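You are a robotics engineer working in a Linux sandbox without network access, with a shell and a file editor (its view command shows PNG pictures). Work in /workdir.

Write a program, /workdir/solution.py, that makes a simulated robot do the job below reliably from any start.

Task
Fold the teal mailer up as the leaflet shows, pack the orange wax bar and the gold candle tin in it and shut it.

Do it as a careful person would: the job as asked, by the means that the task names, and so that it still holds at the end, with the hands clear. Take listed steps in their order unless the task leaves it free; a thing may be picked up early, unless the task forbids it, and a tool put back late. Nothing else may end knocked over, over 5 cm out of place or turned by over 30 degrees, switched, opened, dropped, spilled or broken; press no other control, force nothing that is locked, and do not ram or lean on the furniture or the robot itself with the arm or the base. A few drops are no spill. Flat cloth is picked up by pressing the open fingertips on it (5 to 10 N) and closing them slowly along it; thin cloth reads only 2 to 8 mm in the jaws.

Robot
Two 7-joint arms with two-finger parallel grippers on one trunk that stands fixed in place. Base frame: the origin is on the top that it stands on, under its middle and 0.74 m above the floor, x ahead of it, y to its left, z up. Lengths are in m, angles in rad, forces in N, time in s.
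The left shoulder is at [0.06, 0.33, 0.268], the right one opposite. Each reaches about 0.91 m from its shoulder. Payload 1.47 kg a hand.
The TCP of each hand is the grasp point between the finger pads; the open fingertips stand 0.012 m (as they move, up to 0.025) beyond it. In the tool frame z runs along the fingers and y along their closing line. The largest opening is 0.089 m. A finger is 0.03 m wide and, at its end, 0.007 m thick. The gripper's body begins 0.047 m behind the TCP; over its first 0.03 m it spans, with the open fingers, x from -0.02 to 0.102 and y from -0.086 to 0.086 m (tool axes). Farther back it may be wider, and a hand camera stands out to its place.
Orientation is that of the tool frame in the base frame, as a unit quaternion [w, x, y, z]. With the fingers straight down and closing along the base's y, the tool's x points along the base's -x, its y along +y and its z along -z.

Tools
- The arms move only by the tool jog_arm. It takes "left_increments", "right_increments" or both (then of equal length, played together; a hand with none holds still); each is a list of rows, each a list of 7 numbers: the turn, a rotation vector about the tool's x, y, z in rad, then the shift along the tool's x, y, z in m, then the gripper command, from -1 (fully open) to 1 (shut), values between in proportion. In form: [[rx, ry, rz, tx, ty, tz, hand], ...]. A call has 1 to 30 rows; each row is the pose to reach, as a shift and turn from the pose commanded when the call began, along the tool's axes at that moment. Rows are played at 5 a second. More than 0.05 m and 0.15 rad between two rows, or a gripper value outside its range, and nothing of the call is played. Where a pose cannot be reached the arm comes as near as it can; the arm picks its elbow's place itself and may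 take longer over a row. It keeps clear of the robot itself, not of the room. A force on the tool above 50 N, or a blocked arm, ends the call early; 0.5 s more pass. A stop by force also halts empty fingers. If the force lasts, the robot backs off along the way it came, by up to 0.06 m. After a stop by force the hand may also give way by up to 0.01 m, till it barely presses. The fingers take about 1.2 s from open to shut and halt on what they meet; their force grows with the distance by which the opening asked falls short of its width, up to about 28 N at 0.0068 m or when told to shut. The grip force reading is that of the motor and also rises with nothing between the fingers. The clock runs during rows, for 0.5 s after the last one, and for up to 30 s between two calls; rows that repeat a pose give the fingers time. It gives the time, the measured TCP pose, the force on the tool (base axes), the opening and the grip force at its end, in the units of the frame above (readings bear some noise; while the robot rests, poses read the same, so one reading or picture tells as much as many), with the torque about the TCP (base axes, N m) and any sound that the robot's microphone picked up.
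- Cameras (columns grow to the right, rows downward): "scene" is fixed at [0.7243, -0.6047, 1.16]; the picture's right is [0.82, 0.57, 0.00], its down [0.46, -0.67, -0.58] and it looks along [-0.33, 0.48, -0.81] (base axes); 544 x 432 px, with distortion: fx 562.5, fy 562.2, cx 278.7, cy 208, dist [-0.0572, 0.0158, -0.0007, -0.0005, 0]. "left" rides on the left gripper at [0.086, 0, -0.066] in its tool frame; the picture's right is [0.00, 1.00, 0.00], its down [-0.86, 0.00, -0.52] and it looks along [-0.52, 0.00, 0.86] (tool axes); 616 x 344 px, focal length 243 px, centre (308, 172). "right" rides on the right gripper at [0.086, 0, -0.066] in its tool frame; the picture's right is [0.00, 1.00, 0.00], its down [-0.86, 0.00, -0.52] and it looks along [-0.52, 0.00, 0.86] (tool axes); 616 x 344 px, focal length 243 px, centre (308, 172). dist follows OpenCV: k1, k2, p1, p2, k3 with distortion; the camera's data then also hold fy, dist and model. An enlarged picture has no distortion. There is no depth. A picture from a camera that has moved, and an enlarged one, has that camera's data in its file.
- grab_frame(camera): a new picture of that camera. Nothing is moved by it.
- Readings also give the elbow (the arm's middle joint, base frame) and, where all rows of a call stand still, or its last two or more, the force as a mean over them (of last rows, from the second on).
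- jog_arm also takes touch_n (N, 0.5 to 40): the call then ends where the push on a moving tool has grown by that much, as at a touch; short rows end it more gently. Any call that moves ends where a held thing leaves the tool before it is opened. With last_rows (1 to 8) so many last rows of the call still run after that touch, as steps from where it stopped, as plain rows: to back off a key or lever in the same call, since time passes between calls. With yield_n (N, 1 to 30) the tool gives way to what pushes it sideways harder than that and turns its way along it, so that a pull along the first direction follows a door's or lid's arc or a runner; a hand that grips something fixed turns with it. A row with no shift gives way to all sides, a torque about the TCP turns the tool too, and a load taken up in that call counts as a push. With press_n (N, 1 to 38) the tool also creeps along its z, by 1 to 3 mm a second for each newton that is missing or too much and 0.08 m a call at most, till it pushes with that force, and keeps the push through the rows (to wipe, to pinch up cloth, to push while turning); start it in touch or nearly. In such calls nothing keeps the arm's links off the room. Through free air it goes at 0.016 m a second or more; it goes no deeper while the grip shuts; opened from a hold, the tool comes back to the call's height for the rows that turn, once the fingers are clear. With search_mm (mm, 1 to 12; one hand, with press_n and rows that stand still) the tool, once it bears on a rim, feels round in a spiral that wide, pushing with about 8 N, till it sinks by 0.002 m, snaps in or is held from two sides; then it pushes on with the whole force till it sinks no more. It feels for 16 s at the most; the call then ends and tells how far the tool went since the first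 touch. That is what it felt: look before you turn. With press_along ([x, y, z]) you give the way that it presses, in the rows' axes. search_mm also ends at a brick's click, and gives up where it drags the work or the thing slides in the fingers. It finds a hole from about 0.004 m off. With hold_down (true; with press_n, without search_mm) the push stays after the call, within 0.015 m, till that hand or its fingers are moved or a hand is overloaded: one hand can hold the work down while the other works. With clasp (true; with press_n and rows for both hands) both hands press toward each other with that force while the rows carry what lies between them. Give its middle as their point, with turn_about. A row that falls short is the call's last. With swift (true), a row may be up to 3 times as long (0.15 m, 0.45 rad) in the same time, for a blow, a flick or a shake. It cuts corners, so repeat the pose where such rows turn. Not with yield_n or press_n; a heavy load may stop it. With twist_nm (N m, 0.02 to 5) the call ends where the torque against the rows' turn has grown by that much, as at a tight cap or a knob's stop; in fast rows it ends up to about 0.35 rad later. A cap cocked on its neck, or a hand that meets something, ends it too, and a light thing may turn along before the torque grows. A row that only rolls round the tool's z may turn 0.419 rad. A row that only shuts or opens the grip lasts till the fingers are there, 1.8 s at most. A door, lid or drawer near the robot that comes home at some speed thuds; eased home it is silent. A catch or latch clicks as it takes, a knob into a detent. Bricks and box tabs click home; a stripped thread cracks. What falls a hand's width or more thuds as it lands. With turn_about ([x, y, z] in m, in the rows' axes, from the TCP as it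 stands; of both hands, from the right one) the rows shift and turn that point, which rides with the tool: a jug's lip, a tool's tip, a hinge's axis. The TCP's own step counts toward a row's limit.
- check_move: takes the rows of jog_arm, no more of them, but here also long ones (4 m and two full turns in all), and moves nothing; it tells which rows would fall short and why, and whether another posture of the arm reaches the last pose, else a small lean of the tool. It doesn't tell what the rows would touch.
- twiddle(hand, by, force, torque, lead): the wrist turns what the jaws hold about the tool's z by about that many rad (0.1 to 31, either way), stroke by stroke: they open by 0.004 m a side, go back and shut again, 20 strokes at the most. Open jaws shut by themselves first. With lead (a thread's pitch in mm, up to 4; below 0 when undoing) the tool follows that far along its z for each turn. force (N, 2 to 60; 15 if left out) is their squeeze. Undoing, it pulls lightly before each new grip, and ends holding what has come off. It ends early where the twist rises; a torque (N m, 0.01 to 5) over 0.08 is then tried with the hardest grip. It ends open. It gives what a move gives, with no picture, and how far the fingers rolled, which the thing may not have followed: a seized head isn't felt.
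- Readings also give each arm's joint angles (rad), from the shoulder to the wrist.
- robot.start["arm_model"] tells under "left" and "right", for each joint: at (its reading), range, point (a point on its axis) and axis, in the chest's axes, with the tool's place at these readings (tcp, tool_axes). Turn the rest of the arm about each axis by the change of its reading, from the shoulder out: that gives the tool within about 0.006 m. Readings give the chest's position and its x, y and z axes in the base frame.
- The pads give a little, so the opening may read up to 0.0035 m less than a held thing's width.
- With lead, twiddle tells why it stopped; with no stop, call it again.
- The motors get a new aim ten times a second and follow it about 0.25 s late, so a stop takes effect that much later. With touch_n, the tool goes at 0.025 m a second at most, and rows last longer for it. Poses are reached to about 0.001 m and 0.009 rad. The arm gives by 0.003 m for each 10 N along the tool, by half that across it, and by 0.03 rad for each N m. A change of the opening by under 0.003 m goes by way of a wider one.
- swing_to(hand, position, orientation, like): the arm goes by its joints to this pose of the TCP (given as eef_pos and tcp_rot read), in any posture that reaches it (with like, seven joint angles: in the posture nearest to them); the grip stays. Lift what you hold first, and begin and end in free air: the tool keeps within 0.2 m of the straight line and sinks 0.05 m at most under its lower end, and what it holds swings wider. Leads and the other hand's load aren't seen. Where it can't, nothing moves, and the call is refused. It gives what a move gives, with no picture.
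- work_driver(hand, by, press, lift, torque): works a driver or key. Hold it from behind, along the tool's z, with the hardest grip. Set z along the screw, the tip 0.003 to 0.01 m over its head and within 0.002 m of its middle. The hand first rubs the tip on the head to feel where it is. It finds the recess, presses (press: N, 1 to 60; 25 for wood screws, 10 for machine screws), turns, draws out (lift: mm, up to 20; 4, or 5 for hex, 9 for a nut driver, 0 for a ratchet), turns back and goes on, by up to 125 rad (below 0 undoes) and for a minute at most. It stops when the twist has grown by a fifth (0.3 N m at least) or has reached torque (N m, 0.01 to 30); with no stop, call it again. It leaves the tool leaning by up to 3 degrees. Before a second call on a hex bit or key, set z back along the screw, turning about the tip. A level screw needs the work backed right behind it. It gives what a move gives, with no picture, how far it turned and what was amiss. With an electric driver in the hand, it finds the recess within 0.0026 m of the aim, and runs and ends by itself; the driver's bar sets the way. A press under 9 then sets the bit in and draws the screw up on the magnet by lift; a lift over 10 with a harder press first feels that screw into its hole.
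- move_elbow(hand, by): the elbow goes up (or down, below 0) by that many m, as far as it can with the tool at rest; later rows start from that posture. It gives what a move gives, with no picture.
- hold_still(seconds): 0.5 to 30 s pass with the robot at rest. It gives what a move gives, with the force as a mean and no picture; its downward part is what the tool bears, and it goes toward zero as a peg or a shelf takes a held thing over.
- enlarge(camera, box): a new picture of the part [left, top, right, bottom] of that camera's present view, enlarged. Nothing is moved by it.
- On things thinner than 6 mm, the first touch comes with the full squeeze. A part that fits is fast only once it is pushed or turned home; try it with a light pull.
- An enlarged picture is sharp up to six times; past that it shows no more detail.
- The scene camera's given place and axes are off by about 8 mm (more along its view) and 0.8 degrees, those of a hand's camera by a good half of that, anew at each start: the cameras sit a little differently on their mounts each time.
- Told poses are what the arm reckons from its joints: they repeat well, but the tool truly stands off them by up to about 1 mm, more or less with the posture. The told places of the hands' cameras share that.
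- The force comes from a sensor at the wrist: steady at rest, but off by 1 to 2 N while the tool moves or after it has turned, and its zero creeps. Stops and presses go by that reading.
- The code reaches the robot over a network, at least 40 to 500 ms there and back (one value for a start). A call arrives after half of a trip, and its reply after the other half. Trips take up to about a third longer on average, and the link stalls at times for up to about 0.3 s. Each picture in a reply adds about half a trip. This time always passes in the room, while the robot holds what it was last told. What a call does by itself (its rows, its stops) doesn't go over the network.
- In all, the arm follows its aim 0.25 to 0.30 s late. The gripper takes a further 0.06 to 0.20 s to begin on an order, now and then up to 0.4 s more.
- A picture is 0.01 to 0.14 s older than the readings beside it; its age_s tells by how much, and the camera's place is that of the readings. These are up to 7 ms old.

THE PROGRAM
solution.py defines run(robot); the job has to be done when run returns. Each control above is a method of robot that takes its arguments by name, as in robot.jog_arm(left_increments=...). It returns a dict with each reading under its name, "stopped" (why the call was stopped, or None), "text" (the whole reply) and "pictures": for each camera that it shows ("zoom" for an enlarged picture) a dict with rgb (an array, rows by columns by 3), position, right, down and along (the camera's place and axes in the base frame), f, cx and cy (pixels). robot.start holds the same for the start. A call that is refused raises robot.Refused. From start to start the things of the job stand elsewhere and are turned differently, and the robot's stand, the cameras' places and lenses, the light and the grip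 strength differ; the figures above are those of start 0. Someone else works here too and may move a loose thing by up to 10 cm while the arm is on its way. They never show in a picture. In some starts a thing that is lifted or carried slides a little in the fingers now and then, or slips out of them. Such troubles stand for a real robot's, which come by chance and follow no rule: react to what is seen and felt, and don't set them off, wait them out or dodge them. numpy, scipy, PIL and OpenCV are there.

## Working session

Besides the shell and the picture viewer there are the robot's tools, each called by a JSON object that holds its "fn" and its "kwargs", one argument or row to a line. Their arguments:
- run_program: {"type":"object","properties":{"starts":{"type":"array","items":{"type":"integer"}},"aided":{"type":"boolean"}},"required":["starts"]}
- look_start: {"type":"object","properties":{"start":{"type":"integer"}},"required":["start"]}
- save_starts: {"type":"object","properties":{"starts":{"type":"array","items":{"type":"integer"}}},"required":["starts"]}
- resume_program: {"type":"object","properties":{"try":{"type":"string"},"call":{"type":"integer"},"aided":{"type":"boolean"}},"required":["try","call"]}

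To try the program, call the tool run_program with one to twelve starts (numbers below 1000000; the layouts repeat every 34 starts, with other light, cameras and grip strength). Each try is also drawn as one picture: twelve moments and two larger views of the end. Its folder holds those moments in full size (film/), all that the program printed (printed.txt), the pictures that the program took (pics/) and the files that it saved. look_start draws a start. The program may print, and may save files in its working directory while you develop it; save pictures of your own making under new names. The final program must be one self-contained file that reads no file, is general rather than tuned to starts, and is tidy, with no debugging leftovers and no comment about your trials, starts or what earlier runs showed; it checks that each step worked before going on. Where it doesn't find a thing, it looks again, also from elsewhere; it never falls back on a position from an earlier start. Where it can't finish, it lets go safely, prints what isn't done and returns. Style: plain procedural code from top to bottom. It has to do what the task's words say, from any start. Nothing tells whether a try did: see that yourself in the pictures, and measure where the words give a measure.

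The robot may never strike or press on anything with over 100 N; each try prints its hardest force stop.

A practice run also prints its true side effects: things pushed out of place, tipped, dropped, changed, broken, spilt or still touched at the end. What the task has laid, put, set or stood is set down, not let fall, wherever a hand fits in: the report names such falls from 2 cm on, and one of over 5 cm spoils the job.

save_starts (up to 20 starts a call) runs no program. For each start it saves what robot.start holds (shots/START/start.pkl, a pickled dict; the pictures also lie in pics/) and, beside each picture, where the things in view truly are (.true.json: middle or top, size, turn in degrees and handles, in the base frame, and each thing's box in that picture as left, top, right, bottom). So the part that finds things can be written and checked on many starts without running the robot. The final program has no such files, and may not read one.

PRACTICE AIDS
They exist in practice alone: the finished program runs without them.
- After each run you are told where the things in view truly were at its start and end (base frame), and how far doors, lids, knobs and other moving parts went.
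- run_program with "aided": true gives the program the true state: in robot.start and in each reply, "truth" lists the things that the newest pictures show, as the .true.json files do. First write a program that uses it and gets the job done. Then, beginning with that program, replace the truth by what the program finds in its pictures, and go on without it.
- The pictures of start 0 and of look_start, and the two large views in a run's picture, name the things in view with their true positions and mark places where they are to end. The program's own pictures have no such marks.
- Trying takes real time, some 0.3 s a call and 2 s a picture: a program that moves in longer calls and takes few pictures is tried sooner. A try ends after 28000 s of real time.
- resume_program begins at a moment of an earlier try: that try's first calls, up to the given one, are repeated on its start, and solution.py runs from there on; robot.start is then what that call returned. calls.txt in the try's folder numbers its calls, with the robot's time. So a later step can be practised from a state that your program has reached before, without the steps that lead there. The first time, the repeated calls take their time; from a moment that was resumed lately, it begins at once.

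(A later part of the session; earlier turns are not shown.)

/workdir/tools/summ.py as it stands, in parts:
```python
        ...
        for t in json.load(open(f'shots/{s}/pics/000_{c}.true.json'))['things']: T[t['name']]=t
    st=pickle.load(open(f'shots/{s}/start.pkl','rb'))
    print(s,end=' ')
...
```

View /workdir/view/a.png

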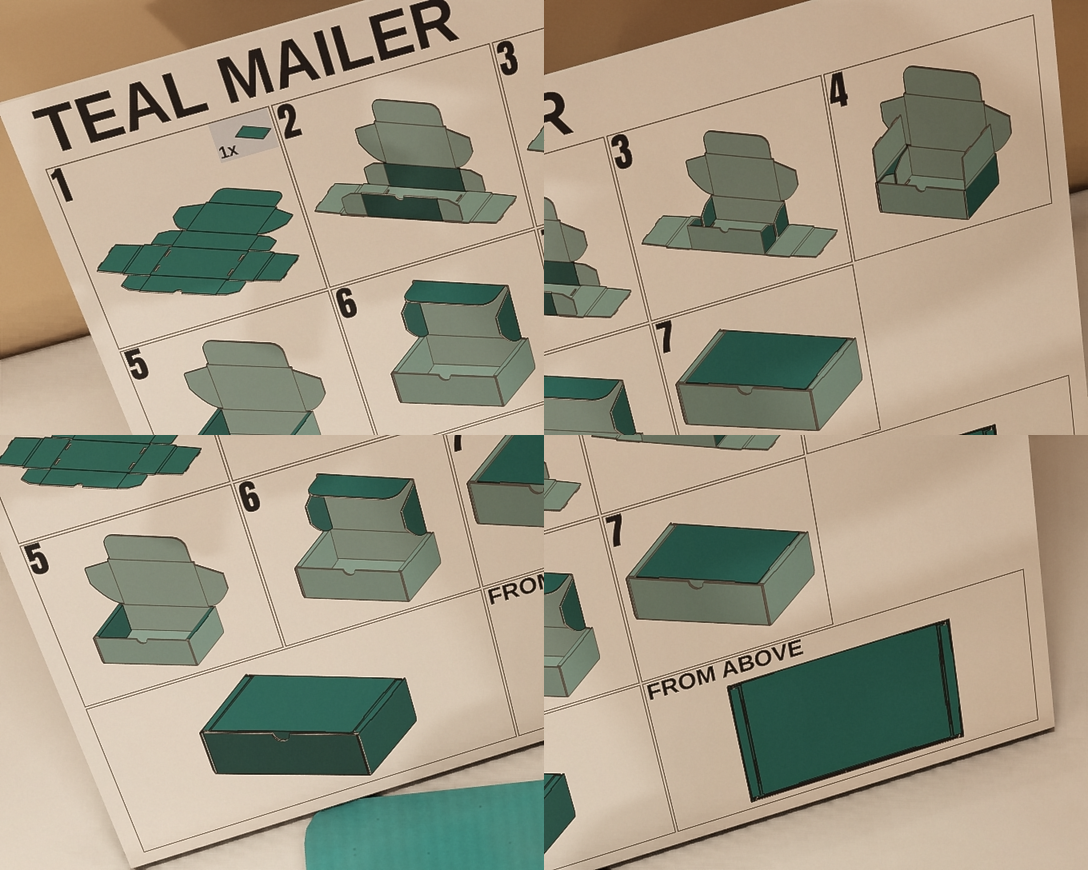

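```bash
cd /workdir; mkdir -p src; cat > src/lib0.py <<'E'
import numpy as np, cv2, json, pickle
from scipy.spatial.transform import Rotation as Rot
np.set_printoptions(precision=4,suppress=True,linewidth=200)
HANDS=('left','right')
S={}
UP=np.array([0,0,1.])
def unit(v):
    v=np.array(v,float); return v/np.linalg.norm(v)
def turn(axis,deg): return Rot.from_rotvec(unit(axis)*np.radians(deg)).as_matrix()
def frame(z,x):
    z=unit(z); x=unit(np.array(x,float)-z*np.dot(x,z)); return np.column_stack([x,np.cross(z,x),z])
def measured(h):
    r=S['r']; q=r[h+'_tcp_rot']
    return np.array(r[h+'_eef_pos']),Rot.from_quat([q[1],q[2],q[3],q[0]]).as_matrix()
def begin(robot):
    S['robot']=robot; S['r']=robot.start; S['truth']={}; S['n']=0
    if 'left_eef_pos' not in S['r']: S['r']=robot.hold_still(seconds=0.5); S['n']+=1
    note(S['r'])
    for h in HANDS:
        S[h]=measured(h)+(S['r'][h+'_finger_gap'] if S['r'][h+'_gripper_force']<3 else 0,)
def note(r):
    for t in r.get('truth') or []: t['n']=S['n']; S['truth'][t['name'].replace('teal mailer ','')]=t
def call(name,**k):
    r=getattr(S['robot'],name)(**k); S['n']+=1; note(r)
    if 'left_eef_pos' in r: S['r']=r
    return r
SH={'front wall':'F','back wall':'B','left front ear':'lfe','right front ear':'rfe','left back ear':'lbe','right back ear':'rbe','left outer wall':'lo','left wall top':'lt','left inner wall':'li','right outer wall':'ro','right wall top':'rt','right inner wall':'ri','lid':'lid','left lid wing':'lw','right lid wing':'rw','tuck flap':'tk'}
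def angles():
    T=S['truth']
    s=' '.join(f"{v}={T[k]['now']:.0f}{'' if T[k]['n']==S['n'] else '?'}" for k,v in SH.items() if k in T and abs(T[k]['now'])>0.4)
    if 'teal mailer' in T: m=T['teal mailer']; s+=f" M{m['centre']} {m['yaw']} t{m['tilt']}"
    return s
def grip(gap): return float(np.clip(1-2*gap/0.089,-1,1))
def play(paths,**opt):
    n=max(len(p) for p in paths.values())
    paths={h:list(p)+[p[-1]]*(n-len(p)) for h,p in paths.items()}
    for i in range(0,n,30):
        args={}
        for h,path in paths.items():
            p0,R0,_=S[h]
            args[h+'_increments']=[[*map(float,Rot.from_matrix(R0.T@R).as_rotvec()),*map(float,R0.T@(p-p0)),grip(g)] for p,R,g in path[i:i+30]]
        r=call('jog_arm',**args,**opt)
        msg=''
        for h,path in paths.items():
            S[h]=path[i:i+30][-1]
            p,R=measured(h)
            e=(p-S[h][0])*1000; er=Rot.from_matrix(R@S[h][1].T).as_rotvec()*1000
            msg+=f" {h[0]} e{np.round(e,1).tolist()} r{np.round(er).astype(int).tolist()} F{r[h+'_force']} g{r[h+'_finger_gap']*1000:.1f}"
            if r['stopped'] or 'press_n' in opt or 'yield_n' in opt or np.linalg.norm(e)>8: S[h]=(p,R,S[h][2])
        extra=[l for l in r['text'].split('\n') if not l.startswith(('left','right','chest','time_s'))]
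        print(S['n'],r['time_s'],msg,'|',angles(),r['stopped'] or '',extra or '')
        if r['stopped']: break
    return r
def line(a,b,speed=0.2,spin=0.65,n=None):
    rv=Rot.from_matrix(a[1].T@b[1]).as_rotvec()
    n=n or int(max(np.linalg.norm(b[0]-a[0])/speed,np.linalg.norm(rv)/spin)*5)+1
    return [(a[0]+(b[0]-a[0])*k/n,a[1]@Rot.from_rotvec(rv*k/n).as_matrix(),b[2]) for k in range(1,n+1)]
def route(h,poses,speed=0.2):
    path=[]; a=S[h]
    for b in poses:
        b=(np.array(b[0],float),b[1],b[2]); path+=line(a,b,speed); a=b
    return path
def go(h,*poses,speed=0.2,**opt): return play({h:route(h,poses,speed)},**opt)
def both(l,r,speed=0.2,**opt): return play({'left':route('left',l,speed),'right':route('right',r,speed)},**opt)
def reach(gap):
    y=gap/2+0.026-0.035
    return np.sqrt(0.055**2-y*y)-0.042+0.012
def tip(p,R,gap=0.0): return (np.array(p,float)-R[:,2]*reach(gap),R,gap)
def project(cam,P):
    d=np.atleast_2d(P)-cam['position']; z=d@cam['along']; x=d@cam['right']/z; y=d@cam['down']/z
    if cam.get('dist') is not None:
        k1,k2,p1,p2,k3=cam['dist']; r2=x*x+y*y; s=1+k1*r2+k2*r2**2+k3*r2**3
        x,y=x*s+2*p1*x*y+p2*(r2+2*x*x),y*s+p1*(r2+2*y*y)+2*p2*x*y
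    return np.stack([cam['cx']+cam['f']*x,cam['cy']+cam.get('fy',cam['f'])*y],-1)
def snap(c): return call('grab_frame',camera=c)['pictures'][c]
def zoom(P,half):
    cam=S.get('scene') or snap('scene'); S['scene']=cam
    u,v=project(cam,P)[0]; w=half*cam['f']/np.linalg.norm(np.array(P)-cam['position'])
    return call('enlarge',camera='scene',box=[int(max(0,u-w)),int(max(0,v-w*.8)),int(min(544,u+w)),int(min(432,v+w*.8))])['pictures']['zoom']
def true_box():
    T=S['truth']; m=T['teal mailer']; c=np.array(m['centre']); a=np.radians(m['yaw'])
    L={'front wall':(0,-56.5),'back wall':(0,56.5),'left outer wall':(-98.3,0),'right outer wall':(98.3,0)}
    A=[(0,0)]; B=[c[:2]]
    for k,v in L.items():
        if k in T and T[k]['n']==m['n']: A.append(v); B.append(T[k]['pivot'][:2])
    A=np.array(A)/1000; B=np.array(B)
    if len(A)>=4:
        a0=A-A.mean(0); b0=B-B.mean(0); a=(a+np.arctan2((a0[:,0]*b0[:,1]-a0[:,1]*b0[:,0]).sum(),(a0*b0).sum()))/2
    R=turn(UP,np.degrees(a)); c[:2]=B.mean(0)-R[:2,:2]@A.mean(0); c[2]=0
    S['box']=(c,R)
def W(u,v,z): return S['box'][0]+S['box'][1]@np.array([u,v,z])/1000
def D(u,v,z): return S['box'][1]@unit([u,v,z])
def sin(d): return np.sin(np.radians(d))
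def cos(d): return np.cos(np.radians(d))
E
cat > src/e1.py <<'E'
def run(robot):
    begin(robot); true_box()
    Dn=frame([0,0,-1],[-1,0,0])
    both([([0.35,0.35,0.25],Dn,0)],[([0.4,-0.4,0.25],Dn,0.089)])
    for i in range(2): both([S['left']],[S['right']])
    zoom(W(0,80,0),0.3)
    for u,v in ((150,-60),(150,60),(70,210),(0,-60),(-150,0)): zoom(W(u,v,0),0.11)
    both([([0.38,0.12,0.12],Dn,0)],[([0.42,-0.15,0.25],frame([0,0.86,0.52-1],[0,0,1]),0.089)])
    snap('right'); zoom([0.38,0.12,0.2],0.2)
    go('left',([0.38,0.12,0.12],frame([0,0,-1],[0,1,0]),0))
    snap('right'); zoom([0.38,0.12,0.2],0.2)
E
cat src/lib0.py src/e1.py > solution.py
cat > tools/m.py <<'E'
import sys,glob,cv2,numpy as np,os
# m.py run cols scale pattern...
run=sorted(glob.glob(f'/workdir/runs/{sys.argv[1]}*'))[-1] if sys.argv[1]!='l' else sorted(glob.glob('/workdir/runs/*'),key=os.path.getmtime)[-1]
cols=int(sys.argv[2]); sc=float(sys.argv[3]); F=[]
for p in sys.argv[4:]: F+=sorted(glob.glob(f'{run}/{p}*.png' if '/' in p else f'{run}/pics/{p}*.png'))
I=[]
for f in F:
    im=cv2.imread(f); im=cv2.resize(im,None,fx=sc,fy=sc,interpolation=cv2.INTER_AREA if sc<1 else cv2.INTER_CUBIC); cv2.putText(im,os.path.basename(f)[:-4],(3,14),0,0.5,(0,255,255),1); I.append(im)
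h=max(i.shape[0] for i in I); w=max(i.shape[1] for i in I); rows=(len(I)+cols-1)//cols
O=np.zeros((rows*h,cols*w,3),np.uint8)
for k,i in enumerate(I): O[k//cols*h:k//cols*h+i.shape[0],k%cols*w:k%cols*w+i.shape[1]]=i
cv2.imwrite('/workdir/view/a.png',O); print(run,len(I),O.shape)
E
```

```text
(no output)
```

{"fn": "run_program", "kwargs": {
  "starts": [17],
  "aided": true
}}

```text
start 17: the program ran to its end; ended at 12 s after 16 calls; force stops 0; side effects: none; picture: runs/005_start17/film.png
truly, at the start (base frame, m): teal mailer middle [0.291, -0.129, 0.002], turned 93.0 degrees; orange wax bar middle [0.157, 0.147, 0.009], turned -35.0 degrees; teal mailer inside top [0.287, -0.129, 0.003], turned 93.0 degrees; gold candle tin middle [0.177, 0.261, 0.01], turned 143.0 degrees; teal mailer front wall middle [0.379, -0.125, 0.002], turned to 0.0 degrees (shut 90.0, open 0.0); teal mailer right front ear middle [0.372, -0.005, 0.002], turned to -0.0 degrees (shut 90.0, open 0.0); teal mailer right inner wall middle [0.282, 0.07, 0.002], turned to 0.0 degrees (shut 90.0, open 0.0); teal mailer left front ear middle [0.383, -0.245, 0.002], turned to -0.0 degrees (shut 90.0, open 0.0); teal mailer right wall top middle [0.284, 0.036, 0.002], turned to 0.0 degrees (shut 90.0, open 0.0); teal mailer right outer wall middle [0.285, 0.001, 0.002], turned to -0.0 degrees (shut 90.0, open 0.0); teal mailer left outer wall middle [0.297, -0.259, 0.002], turned to 0.0 degrees (shut 90.0, open 0.0); teal mailer left wall top middle [0.299, -0.294, 0.002], turned to 0.0 degrees (shut 90.0, open 0.0); teal mailer left inner wall middle [0.3, -0.328, 0.002], turned to 0.0 degrees (shut 90.0, open 0.0); teal mailer back wall middle [0.203, -0.133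, 0.002], turned to -0.0 degrees (shut 90.0, open 0.0); teal mailer right back ear middle [0.199, -0.013, 0.002], turned to 0.0 degrees (shut 90.0, open 0.0); teal mailer left back ear middle [0.21, -0.253, 0.002], turned to 0.0 degrees (shut 90.0, open 0.0)
truly, at the end (base frame, m): teal mailer middle [0.291, -0.129, 0.002], turned 93.0 degrees; orange wax bar middle [0.157, 0.147, 0.009], turned -35.0 degrees; teal mailer inside top [0.287, -0.129, 0.003], turned 93.0 degrees; gold candle tin middle [0.177, 0.261, 0.01], turned 143.0 degrees; teal mailer right inner wall middle [0.282, 0.07, 0.002], turned to 0.0 degrees (shut 90.0, open 0.0); teal mailer right front ear middle [0.372, -0.005, 0.002], turned to -0.0 degrees (shut 90.0, open 0.0); teal mailer right wall top middle [0.284, 0.036, 0.002], turned to 0.0 degrees (shut 90.0, open 0.0); teal mailer right outer wall middle [0.285, 0.001, 0.002], turned to -0.0 degrees (shut 90.0, open 0.0); teal mailer front wall middle [0.379, -0.125, 0.002], turned to 0.0 degrees (shut 90.0, open 0.0); teal mailer right back ear middle [0.199, -0.013, 0.002], turned to 0.0 degrees (shut 90.0, open 0.0); teal mailer left front ear middle [0.383, -0.245, 0.002], turned to -0.0 degrees (shut 90.0, open 0.0); teal mailer left outer wall middle [0.297, -0.259, 0.002], turned to 0.0 degrees (shut 90.0, open 0.0); teal mailer left wall top middle [0.299, -0.294, 0.002], turned to 0.0 degrees (shut 90.0, open 0.0); teal mailer left inner wall middle [0.3, -0.328, 0.002], turned to 0.0 degrees (shut 90.0, open 0.0); teal mailer right lid wing middle [0.111, -0.027, 0.002], turned to 0.0 degrees (shut 90.0, open 0.0); teal mailer back wall middle [0.203, -0.133, 0.002], turned to -0.0 degrees (shut 90.0, open 0.0)
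truly, parts that move: teal mailer front wall turns from 90 (shut) to 0 (open) degrees: 0 at the start, 0 to 0 on the way, 0 at the end; teal mailer right front ear turns from 90 (shut) to 0 (open) degrees: -0 at the start, -0 to -0 on the way, -0 at the end; teal mailer right inner wall turns from 90 (shut) to 0 (open) degrees: 0 at the start, 0 to 0 on the way, 0 at the end; teal mailer left front ear turns from 90 (shut) to 0 (open) degrees: -0 at the start, -0 to -0 on the way, -0 at the end; teal mailer right wall top turns from 90 (shut) to 0 (open) degrees: 0 at the start, 0 to 0 on the way, 0 at the end; teal mailer right outer wall turns from 90 (shut) to 0 (open) degrees: -0 at the start, -0 to -0 on the way, -0 at the end; teal mailer left outer wall turns from 90 (shut) to 0 (open) degrees: 0 at the start, 0 to 0 on the way, 0 at the end; teal mailer left wall top turns from 90 (shut) to 0 (open) degrees: 0 at the start, 0 to 0 on the way, 0 at the end
1 2.1  l e[58.3, -133.0, -7.8] r[2, -2, -2] F[0.0, 0.3, 0.0] g0.0 r e[30.3, 188.6, 20.8] r[-2, 0, 0] F[-0.1, -0.1, -0.1] g88.8 |  M[0.291, -0.129, 0.002] 93.0 t0 stopped in row 4 (left hand): the arm was blocked (forearm on something outside); the commanded pose is now the measured one ['the left forearm leant on something, up to 47 N', 'hardest press of base, trunk or arm so far: 39 N', 'stops so far: 1', 'stopped in row 4 (left hand): the arm was blocked (forearm on something outside); the commanded pose is now the measured one']
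2 3.0  l e[0.0, 0.1, -0.1] r[0, 0, 0] F[0.1, 0.1, -0.1] g0.0 r e[0.0, 0.0, 0.0] r[0, 0, 0] F[0.1, -0.1, 0.0] g88.8 |  M[0.291, -0.129, 0.002] 93.0 t0  ['hardest press of base, trunk or arm so far: 39 N', 'stops so far: 1']
3 3.8  l e[0.0, 0.1, -0.1] r[0, 0, 0] F[0.0, 0.1, 0.0] g0.0 r e[0.0, 0.0, 0.0] r[0, 0, 0] F[0.1, 0.1, 0.0] g88.8 |  M[0.291, -0.129, 0.002] 93.0 t0  ['hardest press of base, trunk or arm so far: 39 N', 'stops so far: 1']
11 8.9  l e[-0.5, -0.1, 0.2] r[2, -2, -2] F[-0.2, -0.2, 0.0] g0.0 r e[0.2, -0.3, 0.3] r[5, 0, -3] F[0.5, -0.5, -1.0] g88.8 |  M[0.291, -0.129, 0.002] 93.0 t0  ['hardest press of base, trunk or arm so far: 39 N', 'stops so far: 1']
14 11.7  l e[1.2, 0.9, 0.6] r[6, -3, 767] F[0.3, -0.5, 0.8] g0.0 |  M[0.291, -0.129, 0.002] 93.0 t0 stopped in row 9 (left hand): the arm was blocked (forearm on something outside); the commanded pose is now the measured one ['the left forearm leant on something, up to 33 N', 'hardest press of base, trunk or arm so far: 39 N', 'stops so far: 2', 'stopped in row 9 (left hand): the arm was blocked (forearm on something outside); the commanded pose is now the measured one']
```

```bash
cd /workdir; python3 tools/m.py l 3 1 '00[1-9]_zoom' '01?_'
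```

```text
/workdir/runs/005_start17 10 (1740, 1848, 3)
```

View /workdir/view/a.png

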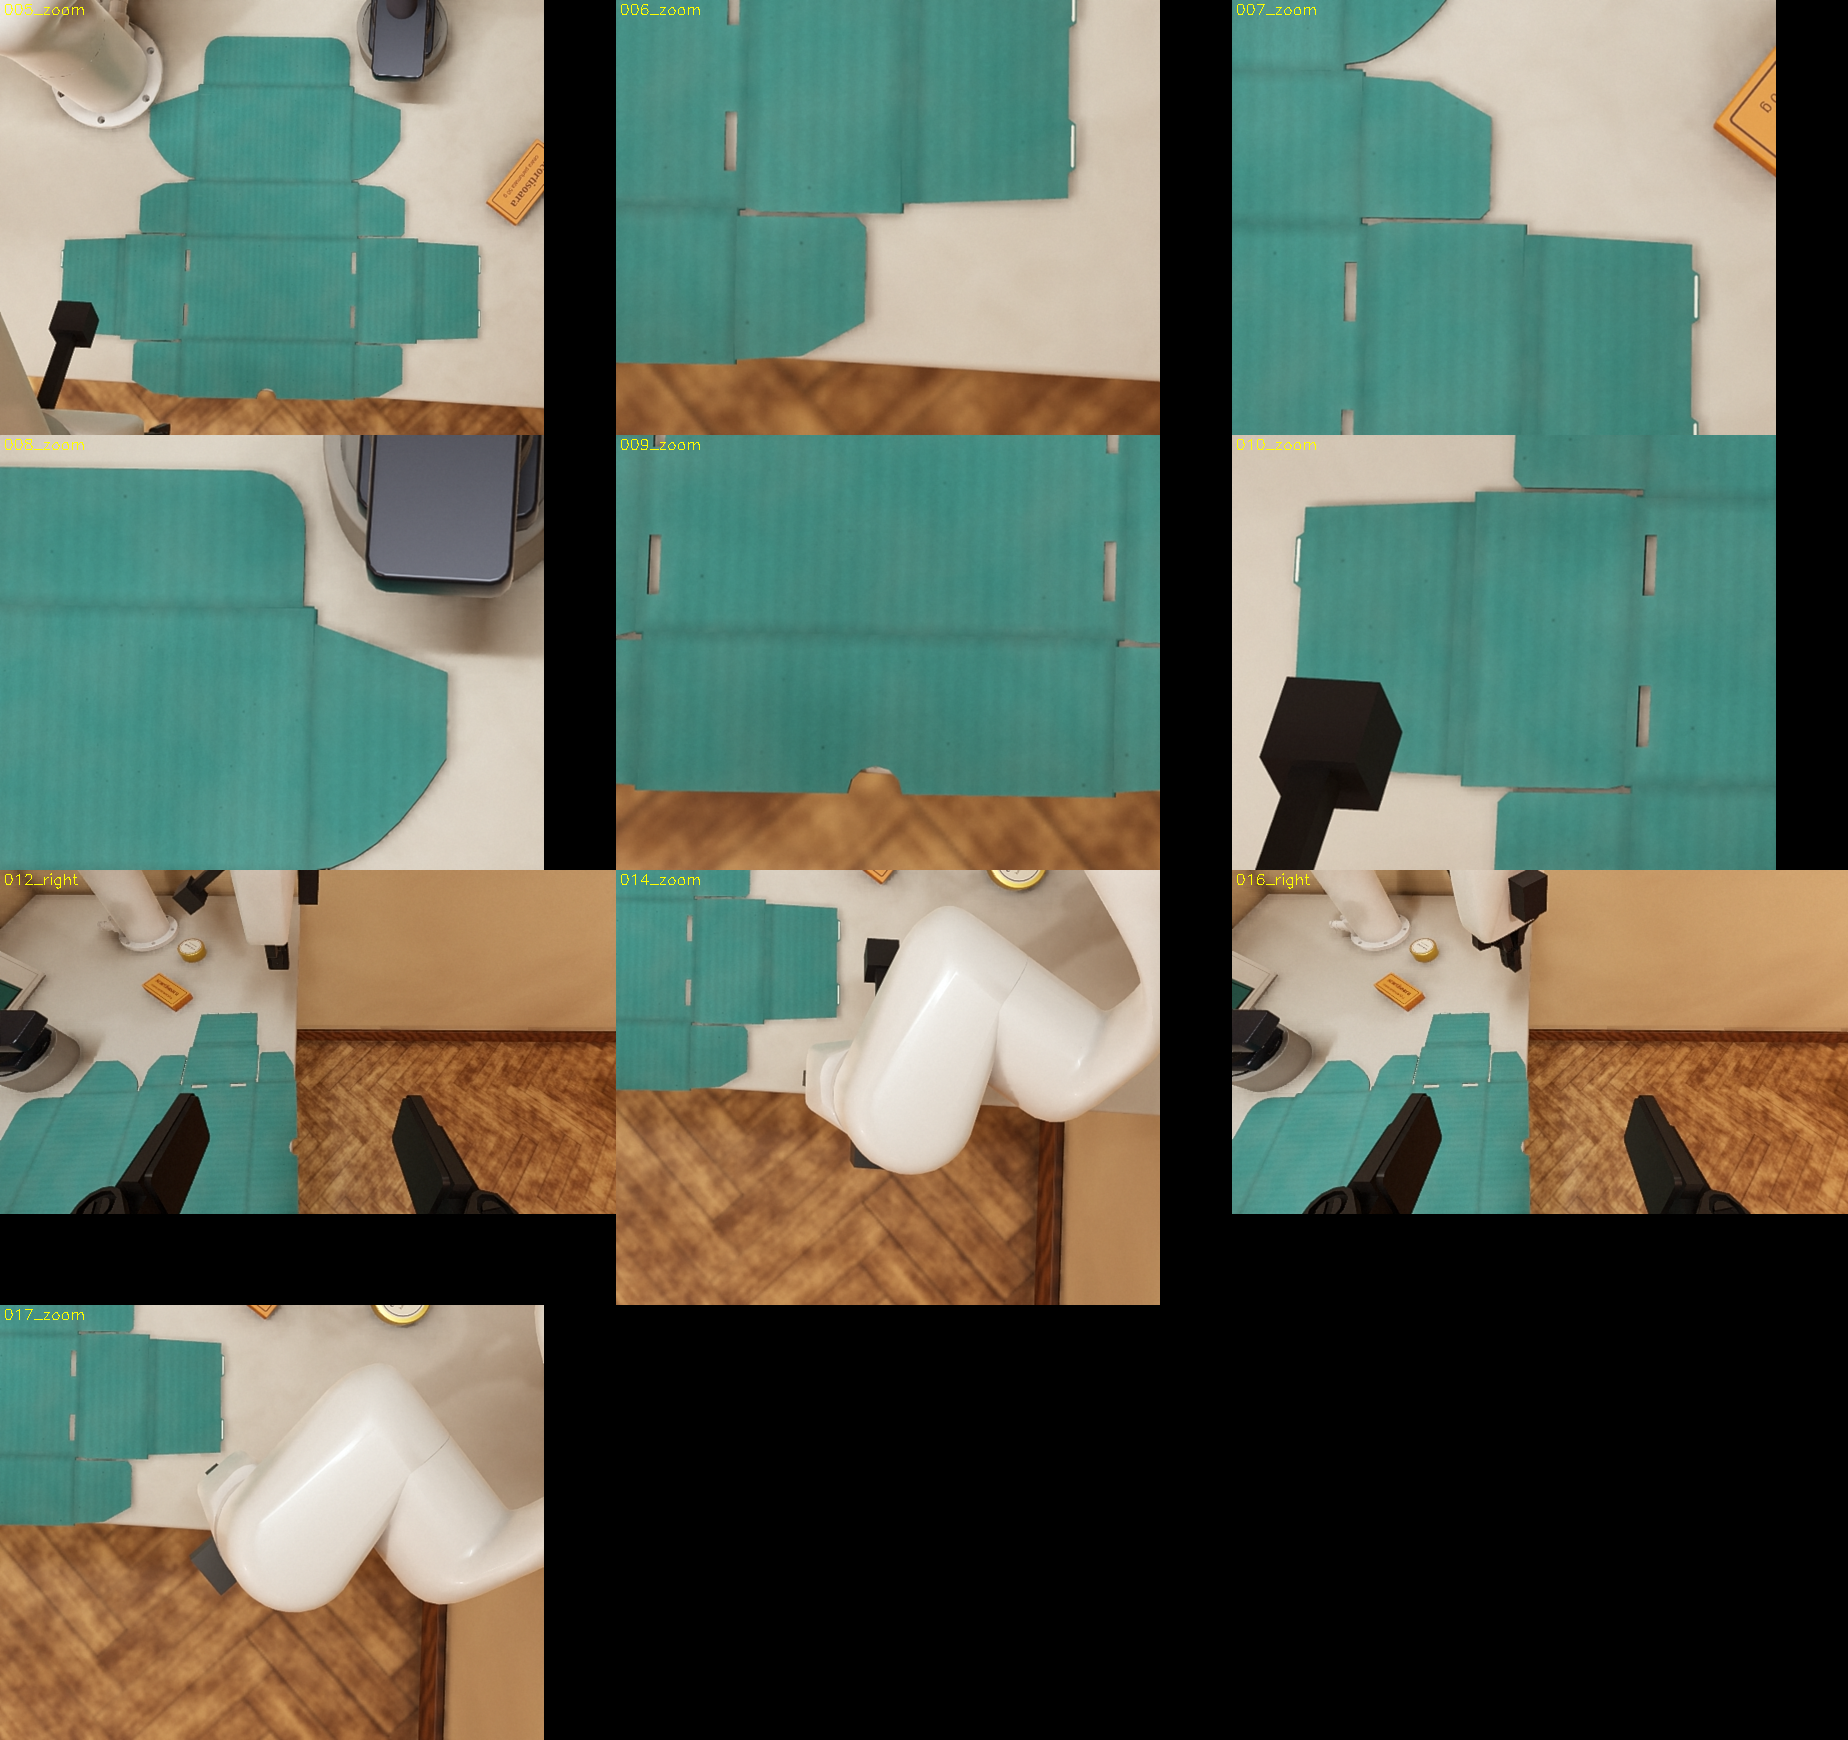

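```bash
cd /workdir; cat > tools/rect.py <<'E'
import sys,pickle; sys.path.insert(0,'src')
from lib0 import *
I=[]
for s in range(34):
    st=pickle.load(open(f'shots/{s}/start.pkl','rb'))
    res=0.005
    X,Y=np.meshgrid(np.arange(-0.45,0.65,res),np.arange(-0.6,0.85,res),indexing='ij')
    P=np.stack([X,Y,0*X],-1).reshape(-1,3)
    out=np.zeros(X.shape+(3,),np.uint8)
    for c in ('right','left','scene'):
        cam=st['pictures'][c]; uv=project(cam,P).reshape(X.shape+(2,)).astype(np.float32)
        im=cv2.remap(cam['rgb'][:,:,::-1],uv[...,0],uv[...,1],cv2.INTER_LINEAR)
        ok=(im.sum(2)>0)&(((P-cam['position'])@cam['along'])>0).reshape(X.shape); out[ok]=im[ok]
    for x in (0,0.2,0.4): out[int((x+0.45)/res),::3]=(255,0,0)
    for y in (-0.33,0,0.33,0.5,0.6): out[::3,int((y+0.6)/res)]=(255,0,0)
    cv2.putText(out,str(s),(5,20),0,0.7,(0,255,255),2); I.append(out)
I+=[I[0]*0]*2
cv2.imwrite('view/a.png',np.vstack([np.hstack(I[k*6:k*6+6]) for k in range(6)]))
E
python3 tools/rect.py; python3 -c "
import pickle
for s in range(34):
    st=pickle.load(open(f'shots/{s}/start.pkl','rb')); print(s,st['left_joint angles'],st['right_joint angles'])
"
```

```text
0 [0.693, -0.248, -0.244, 2.096, -0.063, 1.286, -2.669] [1.435, -0.447, -0.853, 2.084, -0.339, 1.372, -2.44]
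1 [0.384, -0.459, -0.108, 2.3, -0.047, 1.3, -2.841] [0.86, -0.279, -0.197, 2.117, -0.058, 1.3, -2.454]
2 [-1.091, -0.443, 0.796, 2.058, 0.316, 1.414, 2.74] [0.771, -0.241, -0.105, 2.131, -0.026, 1.251, -2.463]
3 [-0.869, -0.661, 0.614, 2.3, 0.367, 1.417, 2.721] [-0.012, 0.208, 0.515, 1.78, -0.11, 1.182, -2.606]
4 [-0.613, -0.719, 0.525, 2.297, 0.339, 1.499, 2.915] [0.864, -0.286, -0.201, 2.059, -0.058, 1.363, -2.457]
5 [-1.052, -0.632, 0.745, 2.096, 0.412, 1.541, 2.716] [0.468, -0.017, 0.098, 1.983, 0.002, 1.176, -2.576]
6 [-1.752, -1.218, 0.801, 2.129, 0.812, 1.95, 2.105] [0.138, 0.349, 0.538, 1.506, -0.182, 1.337, -2.45]
7 [-0.831, -0.829, 0.614, 2.288, 0.44, 1.581, 2.761] [0.44, 0.124, 0.243, 1.777, -0.031, 1.246, -2.45]
8 [-0.74, -0.548, 0.565, 2.368, 0.297, 1.264, 2.805] [0.675, -0.113, 0.058, 1.951, 0.007, 1.302, -2.412]
9 [0.532, -0.302, -0.138, 2.169, -0.042, 1.272, -2.73] [0.531, -0.077, 0.0, 2.0, 0.0, 1.216, -2.611]
10 [0.323, -0.496, -0.08, 2.335, -0.04, 1.302, -2.88] [0.499, 0.009, 0.093, 1.899, -0.002, 1.234, -2.55]
11 [-0.475, -0.398, 0.262, 2.267, 0.105, 1.262, 2.876] [0.658, 0.244, 0.106, 1.607, -0.026, 1.292, -2.374]
12 [-0.407, -0.328, 0.33, 2.217, 0.11, 1.237, 3.014] [0.852, -0.29, -0.195, 2.135, -0.058, 1.292, -2.461]
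13 [0.431, -0.367, -0.089, 2.199, -0.035, 1.309, -2.786] [1.035, -0.511, -0.393, 2.173, -0.19, 1.447, -2.429]
14 [0.466, -0.438, 0.052, 2.152, 0.023, 1.428, -2.632] [1.374, -0.606, -0.798, 2.14, -0.422, 1.463, -2.419]
15 [0.593, -0.417, -0.037, 2.138, -0.016, 1.421, -2.58] [1.114, -0.19, -0.6, 2.107, -0.115, 1.194, -2.574]
16 [1.087, 1.007, -1.951, 1.794, 0.927, 1.761, 2.26] [-0.068, 0.363, 0.707, 1.567, -0.243, 1.3, -2.468]
17 [0.684, -0.19, -0.232, 2.204, -0.047, 1.122, -2.663] [0.995, -0.188, -0.485, 2.072, -0.094, 1.239, -2.594]
18 [0.443, 0.176, 0.29, 1.566, -0.051, 1.408, -2.407] [-0.915, -1.122, 0.476, 2.712, 0.426, 1.51, 2.417]
19 [0.628, -0.192, 0.054, 1.983, 0.012, 1.347, -2.463] [1.199, -0.775, -0.902, 2.335, -0.592, 1.388, -2.557]
20 [0.428, -0.386, -0.096, 2.194, -0.037, 1.332, -2.796] [1.086, -0.475, -0.429, 2.192, -0.194, 1.389, -2.407]
21 [0.635, -0.45, -0.307, 2.328, -0.14, 1.25, -2.74] [0.857, -0.297, -0.199, 2.072, -0.059, 1.361, -2.461]
22 [0.447, -0.342, -0.086, 2.159, -0.03, 1.323, -2.77] [1.454, -0.34, -0.878, 2.065, -0.269, 1.309, -2.466]
23 [0.679, -0.295, -0.26, 2.173, -0.079, 1.255, -2.688] [1.452, -0.339, -0.895, 2.119, -0.274, 1.251, -2.468]
24 [-0.789, -0.642, 0.414, 2.227, 0.243, 1.518, 2.677] [0.522, 0.168, 0.194, 1.684, -0.033, 1.295, -2.421]
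25 [0.438, -0.396, -0.108, 2.145, -0.042, 1.389, -2.796] [1.436, -0.443, -0.873, 2.138, -0.347, 1.316, -2.438]
26 [0.787, -0.339, -0.157, 2.105, -0.052, 1.372, -2.492] [1.326, -0.703, -0.803, 2.271, -0.49, 1.422, -2.403]
27 [-1.152, -0.431, 0.812, 2.028, 0.312, 1.428, 2.707] [0.618, -0.173, 0.072, 1.936, 0.012, 1.379, -2.454]
28 [-0.979, -1.07, 0.508, 2.527, 0.442, 1.62, 2.447] [0.682, 0.265, 0.082, 1.695, -0.023, 1.183, -2.372]
29 [-0.586, -0.485, 0.19, 2.21, 0.091, 1.414, 2.709] [0.747, 0.346, 0.08, 1.562, -0.03, 1.234, -2.313]
30 [-1.758, -1.227, 0.794, 2.15, 0.806, 1.948, 2.079] [0.508, 0.119, 0.166, 1.784, -0.021, 1.241, -2.461]
31 [-0.744, -0.661, 0.339, 2.255, 0.206, 1.522, 2.656] [0.476, 0.288, 0.25, 1.534, -0.073, 1.328, -2.407]
32 [0.789, -0.347, -0.162, 2.112, -0.056, 1.374, -2.494] [1.436, -0.51, -0.846, 2.093, -0.382, 1.417, -2.419]
33 [0.705, -0.571, -0.379, 2.257, -0.204, 1.428, -2.728] [0.147, 0.347, 0.513, 1.597, -0.176, 1.243, -2.45]
```

View /workdir/view/a.png

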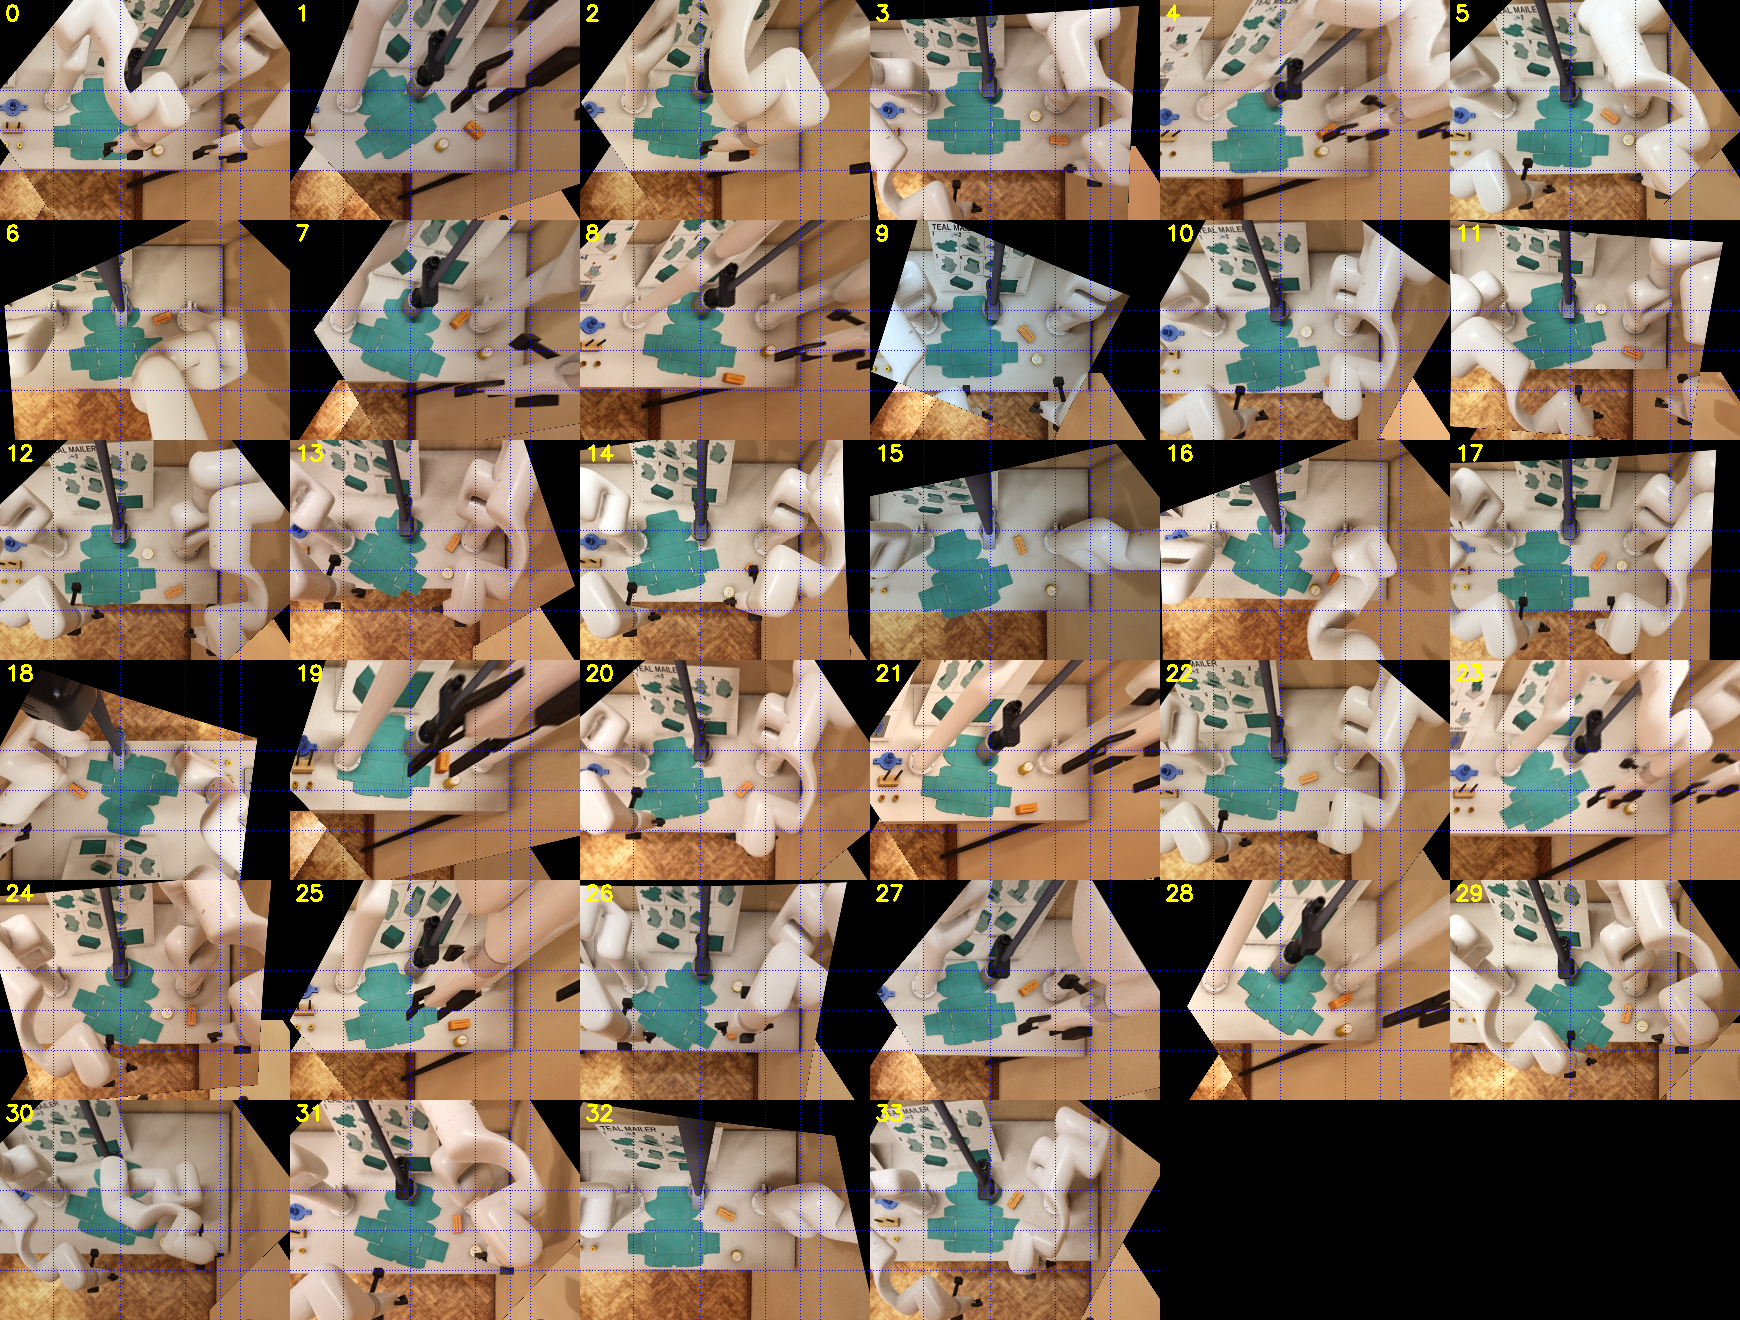

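```bash
cd /workdir; python3 - <<'E'
s=open('src/lib0.py').read()
s=s.replace("""    if 'left_eef_pos' in r: S['r']=r
""","""    if 'left_eef_pos' in r: S['r']=r
    with open('log.jsonl','a') as f: f.write(json.dumps({'n':S['n'],'name':name,'args':k,'r':{a:b for a,b in r.items() if a!='pictures'}})+'\\n')
""")
s=s.replace("""('left','right','chest','time_s')""","""('left','right','chest','time_s','hardest','stop')""")
s=s.replace("""        print(S['n'],""","""        say(S['n'],""")
s=s.replace("def note(r):","""def say(*a):
    with open('say.txt','a') as f: print(*a,file=f)
def note(r):""")
open('src/lib0.py','w').write(s)
E
cat > src/e2.py <<'E'
def run(robot):
    begin(robot); true_box()
    Dn=frame([0,0,-1],D(0,1,0))
    go('right',tip(W(0,0,60),Dn,0.089),tip(W(0,0,12),Dn,0.089))
    say(call('check_move',right_increments=[[0,0,0,0,0.1,-0.1,0]]))
    say(call('check_move',right_increments=[[0,0,0,0.25,0.0,-0.1,0]])['text'])
    go('right',tip(W(0,0,-5),Dn,0.089),speed=0.01,touch_n=3)
    go('right',S['right'])
    for z in (3,2,1,0,-1): go('right',tip(W(0,0,z),Dn,0.089))
    for v in (-10,-30,-60): go('right',tip(W(0,v,-1),Dn,0.089),speed=0.04)
    go('right',tip(W(-60,-60,-1),frame([0,0,-1],[-1,0,0]),0.089),speed=0.04)
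    go('right',tip(W(-60,-60,30),frame([0,0,-1],[-1,0,0]),0.089),speed=0.04)
    true_box()
    go('right',tip(W(0,0,20),Dn,0))
    go('right',tip(W(0,0,20),Dn,0))
    for z in (5,4,3,2,1,0): go('right',tip(W(0,0,z),Dn,0))
    go('right',tip(W(0,0,20),Dn,0))
E
cat src/lib0.py src/e2.py > solution.py
cat > tools/s <<'E'
#!/bin/bash
d=$(ls -dt /workdir/runs/* | head -1); echo $d; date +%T; cat $(find $d -name say.txt) | cut -c1-${1:-330}
E
chmod +x tools/s
```

```text
(no output)
```

{"fn": "run_program", "kwargs": {
  "starts": [5],
  "aided": true
}}

```text
start 5: the program ran to its end; ended at 26 s after 24 calls; force stops 0; side effects: none; picture: runs/006_start5/film.png
truly, at the start (base frame, m): teal mailer middle [0.247, -0.039, 0.002], turned 86.0 degrees; orange wax bar middle [0.118, 0.197, 0.009], turned -126.0 degrees; teal mailer inside top [0.243, -0.039, 0.003], turned 86.0 degrees; gold candle tin middle [0.239, 0.288, 0.01], turned 115.0 degrees; teal mailer front wall middle [0.335, -0.045, 0.002], turned to 0.0 degrees (shut 90.0, open 0.0); teal mailer left front ear middle [0.326, -0.165, 0.002], turned to -0.0 degrees (shut 90.0, open 0.0); teal mailer right front ear middle [0.342, 0.075, 0.002], turned to -0.0 degrees (shut 90.0, open 0.0); teal mailer left outer wall middle [0.239, -0.169, 0.002], turned to 0.0 degrees (shut 90.0, open 0.0); teal mailer left wall top middle [0.236, -0.204, 0.002], turned to 0.0 degrees (shut 90.0, open 0.0); teal mailer right outer wall middle [0.256, 0.09, 0.002], turned to -0.0 degrees (shut 90.0, open 0.0); teal mailer left inner wall middle [0.234, -0.238, 0.002], turned to 0.0 degrees (shut 90.0, open 0.0); teal mailer right wall top middle [0.258, 0.125, 0.002], turned to 0.0 degrees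 (shut 90.0, open 0.0); teal mailer back wall middle [0.159, -0.034, 0.002], turned to -0.0 degrees (shut 90.0, open 0.0); teal mailer right inner wall middle [0.26, 0.159, 0.002], turned to 0.0 degrees (shut 90.0, open 0.0); teal mailer left back ear middle [0.153, -0.153, 0.002], turned to 0.0 degrees (shut 90.0, open 0.0); teal mailer right back ear middle [0.169, 0.086, 0.002], turned to 0.0 degrees (shut 90.0, open 0.0)
truly, at the end (base frame, m): teal mailer middle [0.292, -0.046, 0.002], turned 86.0 degrees; orange wax bar middle [0.118, 0.197, 0.009], turned -126.0 degrees; teal mailer inside top [0.288, -0.045, 0.003], turned 86.0 degrees; gold candle tin middle [0.239, 0.288, 0.01], turned 115.0 degrees; teal mailer back wall middle [0.204, -0.04, 0.002], turned to 0.0 degrees (shut 90.0, open 0.0); teal mailer front wall middle [0.38, -0.052, 0.002], turned to 0.2 degrees (shut 90.0, open 0.0); teal mailer left outer wall middle [0.284, -0.175, 0.002], turned to 0.0 degrees (shut 90.0, open 0.0); teal mailer right outer wall middle [0.301, 0.084, 0.002], turned to 0.1 degrees (shut 90.0, open 0.0); teal mailer left back ear middle [0.198, -0.16, 0.002], turned to 0.0 degrees (shut 90.0, open 0.0); teal mailer right back ear middle [0.214, 0.08, 0.002], turned to 0.3 degrees (shut 90.0, open 0.0); teal mailer left front ear middle [0.371, -0.171, 0.002], turned to 0.0 degrees (shut 90.0, open 0.0); teal mailer right front ear middle [0.387, 0.068, 0.002], turned to 0.3 degrees (shut 90.0, open 0.0); teal mailer left wall top middle [0.282, -0.21, 0.002], turned to -0.0 degrees (shut 90.0, open 0.0); teal mailer right wall top middle [0.303, 0.119, 0.002], turned to -0.0 degrees (shut 90.0, open 0.0); teal mailer lid middle [0.118, -0.034, 0.002], turned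 to 0.0 degrees (shut 90.0, open 0.0); teal mailer left inner wall middle [0.279, -0.244, 0.002], turned to 0.0 degrees (shut 90.0, open 0.0)
truly, parts that move: teal mailer front wall turns from 90 (shut) to 0 (open) degrees: 0 at the start, 0 to 0.2 on the way, 0.2 at the end; teal mailer left front ear turns from 90 (shut) to 0 (open) degrees: -0 at the start, -0 to -0 on the way, 0 at the end; teal mailer right front ear turns from 90 (shut) to 0 (open) degrees: -0 at the start, -0 to 0.3 on the way, 0.3 at the end; teal mailer left outer wall turns from 90 (shut) to 0 (open) degrees: 0 at the start, 0 to 0.1 on the way, 0 at the end; teal mailer left wall top turns from 90 (shut) to 0 (open) degrees: 0 at the start, 0 to 0 on the way, -0 at the end; teal mailer right outer wall turns from 90 (shut) to 0 (open) degrees: -0 at the start, -0 to 0.1 on the way, 0.1 at the end; teal mailer left inner wall turns from 90 (shut) to 0 (open) degrees: 0 at the start, 0 to 0 on the way, 0 at the end; teal mailer right wall top turns from 90 (shut) to 0 (open) degrees: 0 at the start, 0 to 0 on the way, -0 at the end
```

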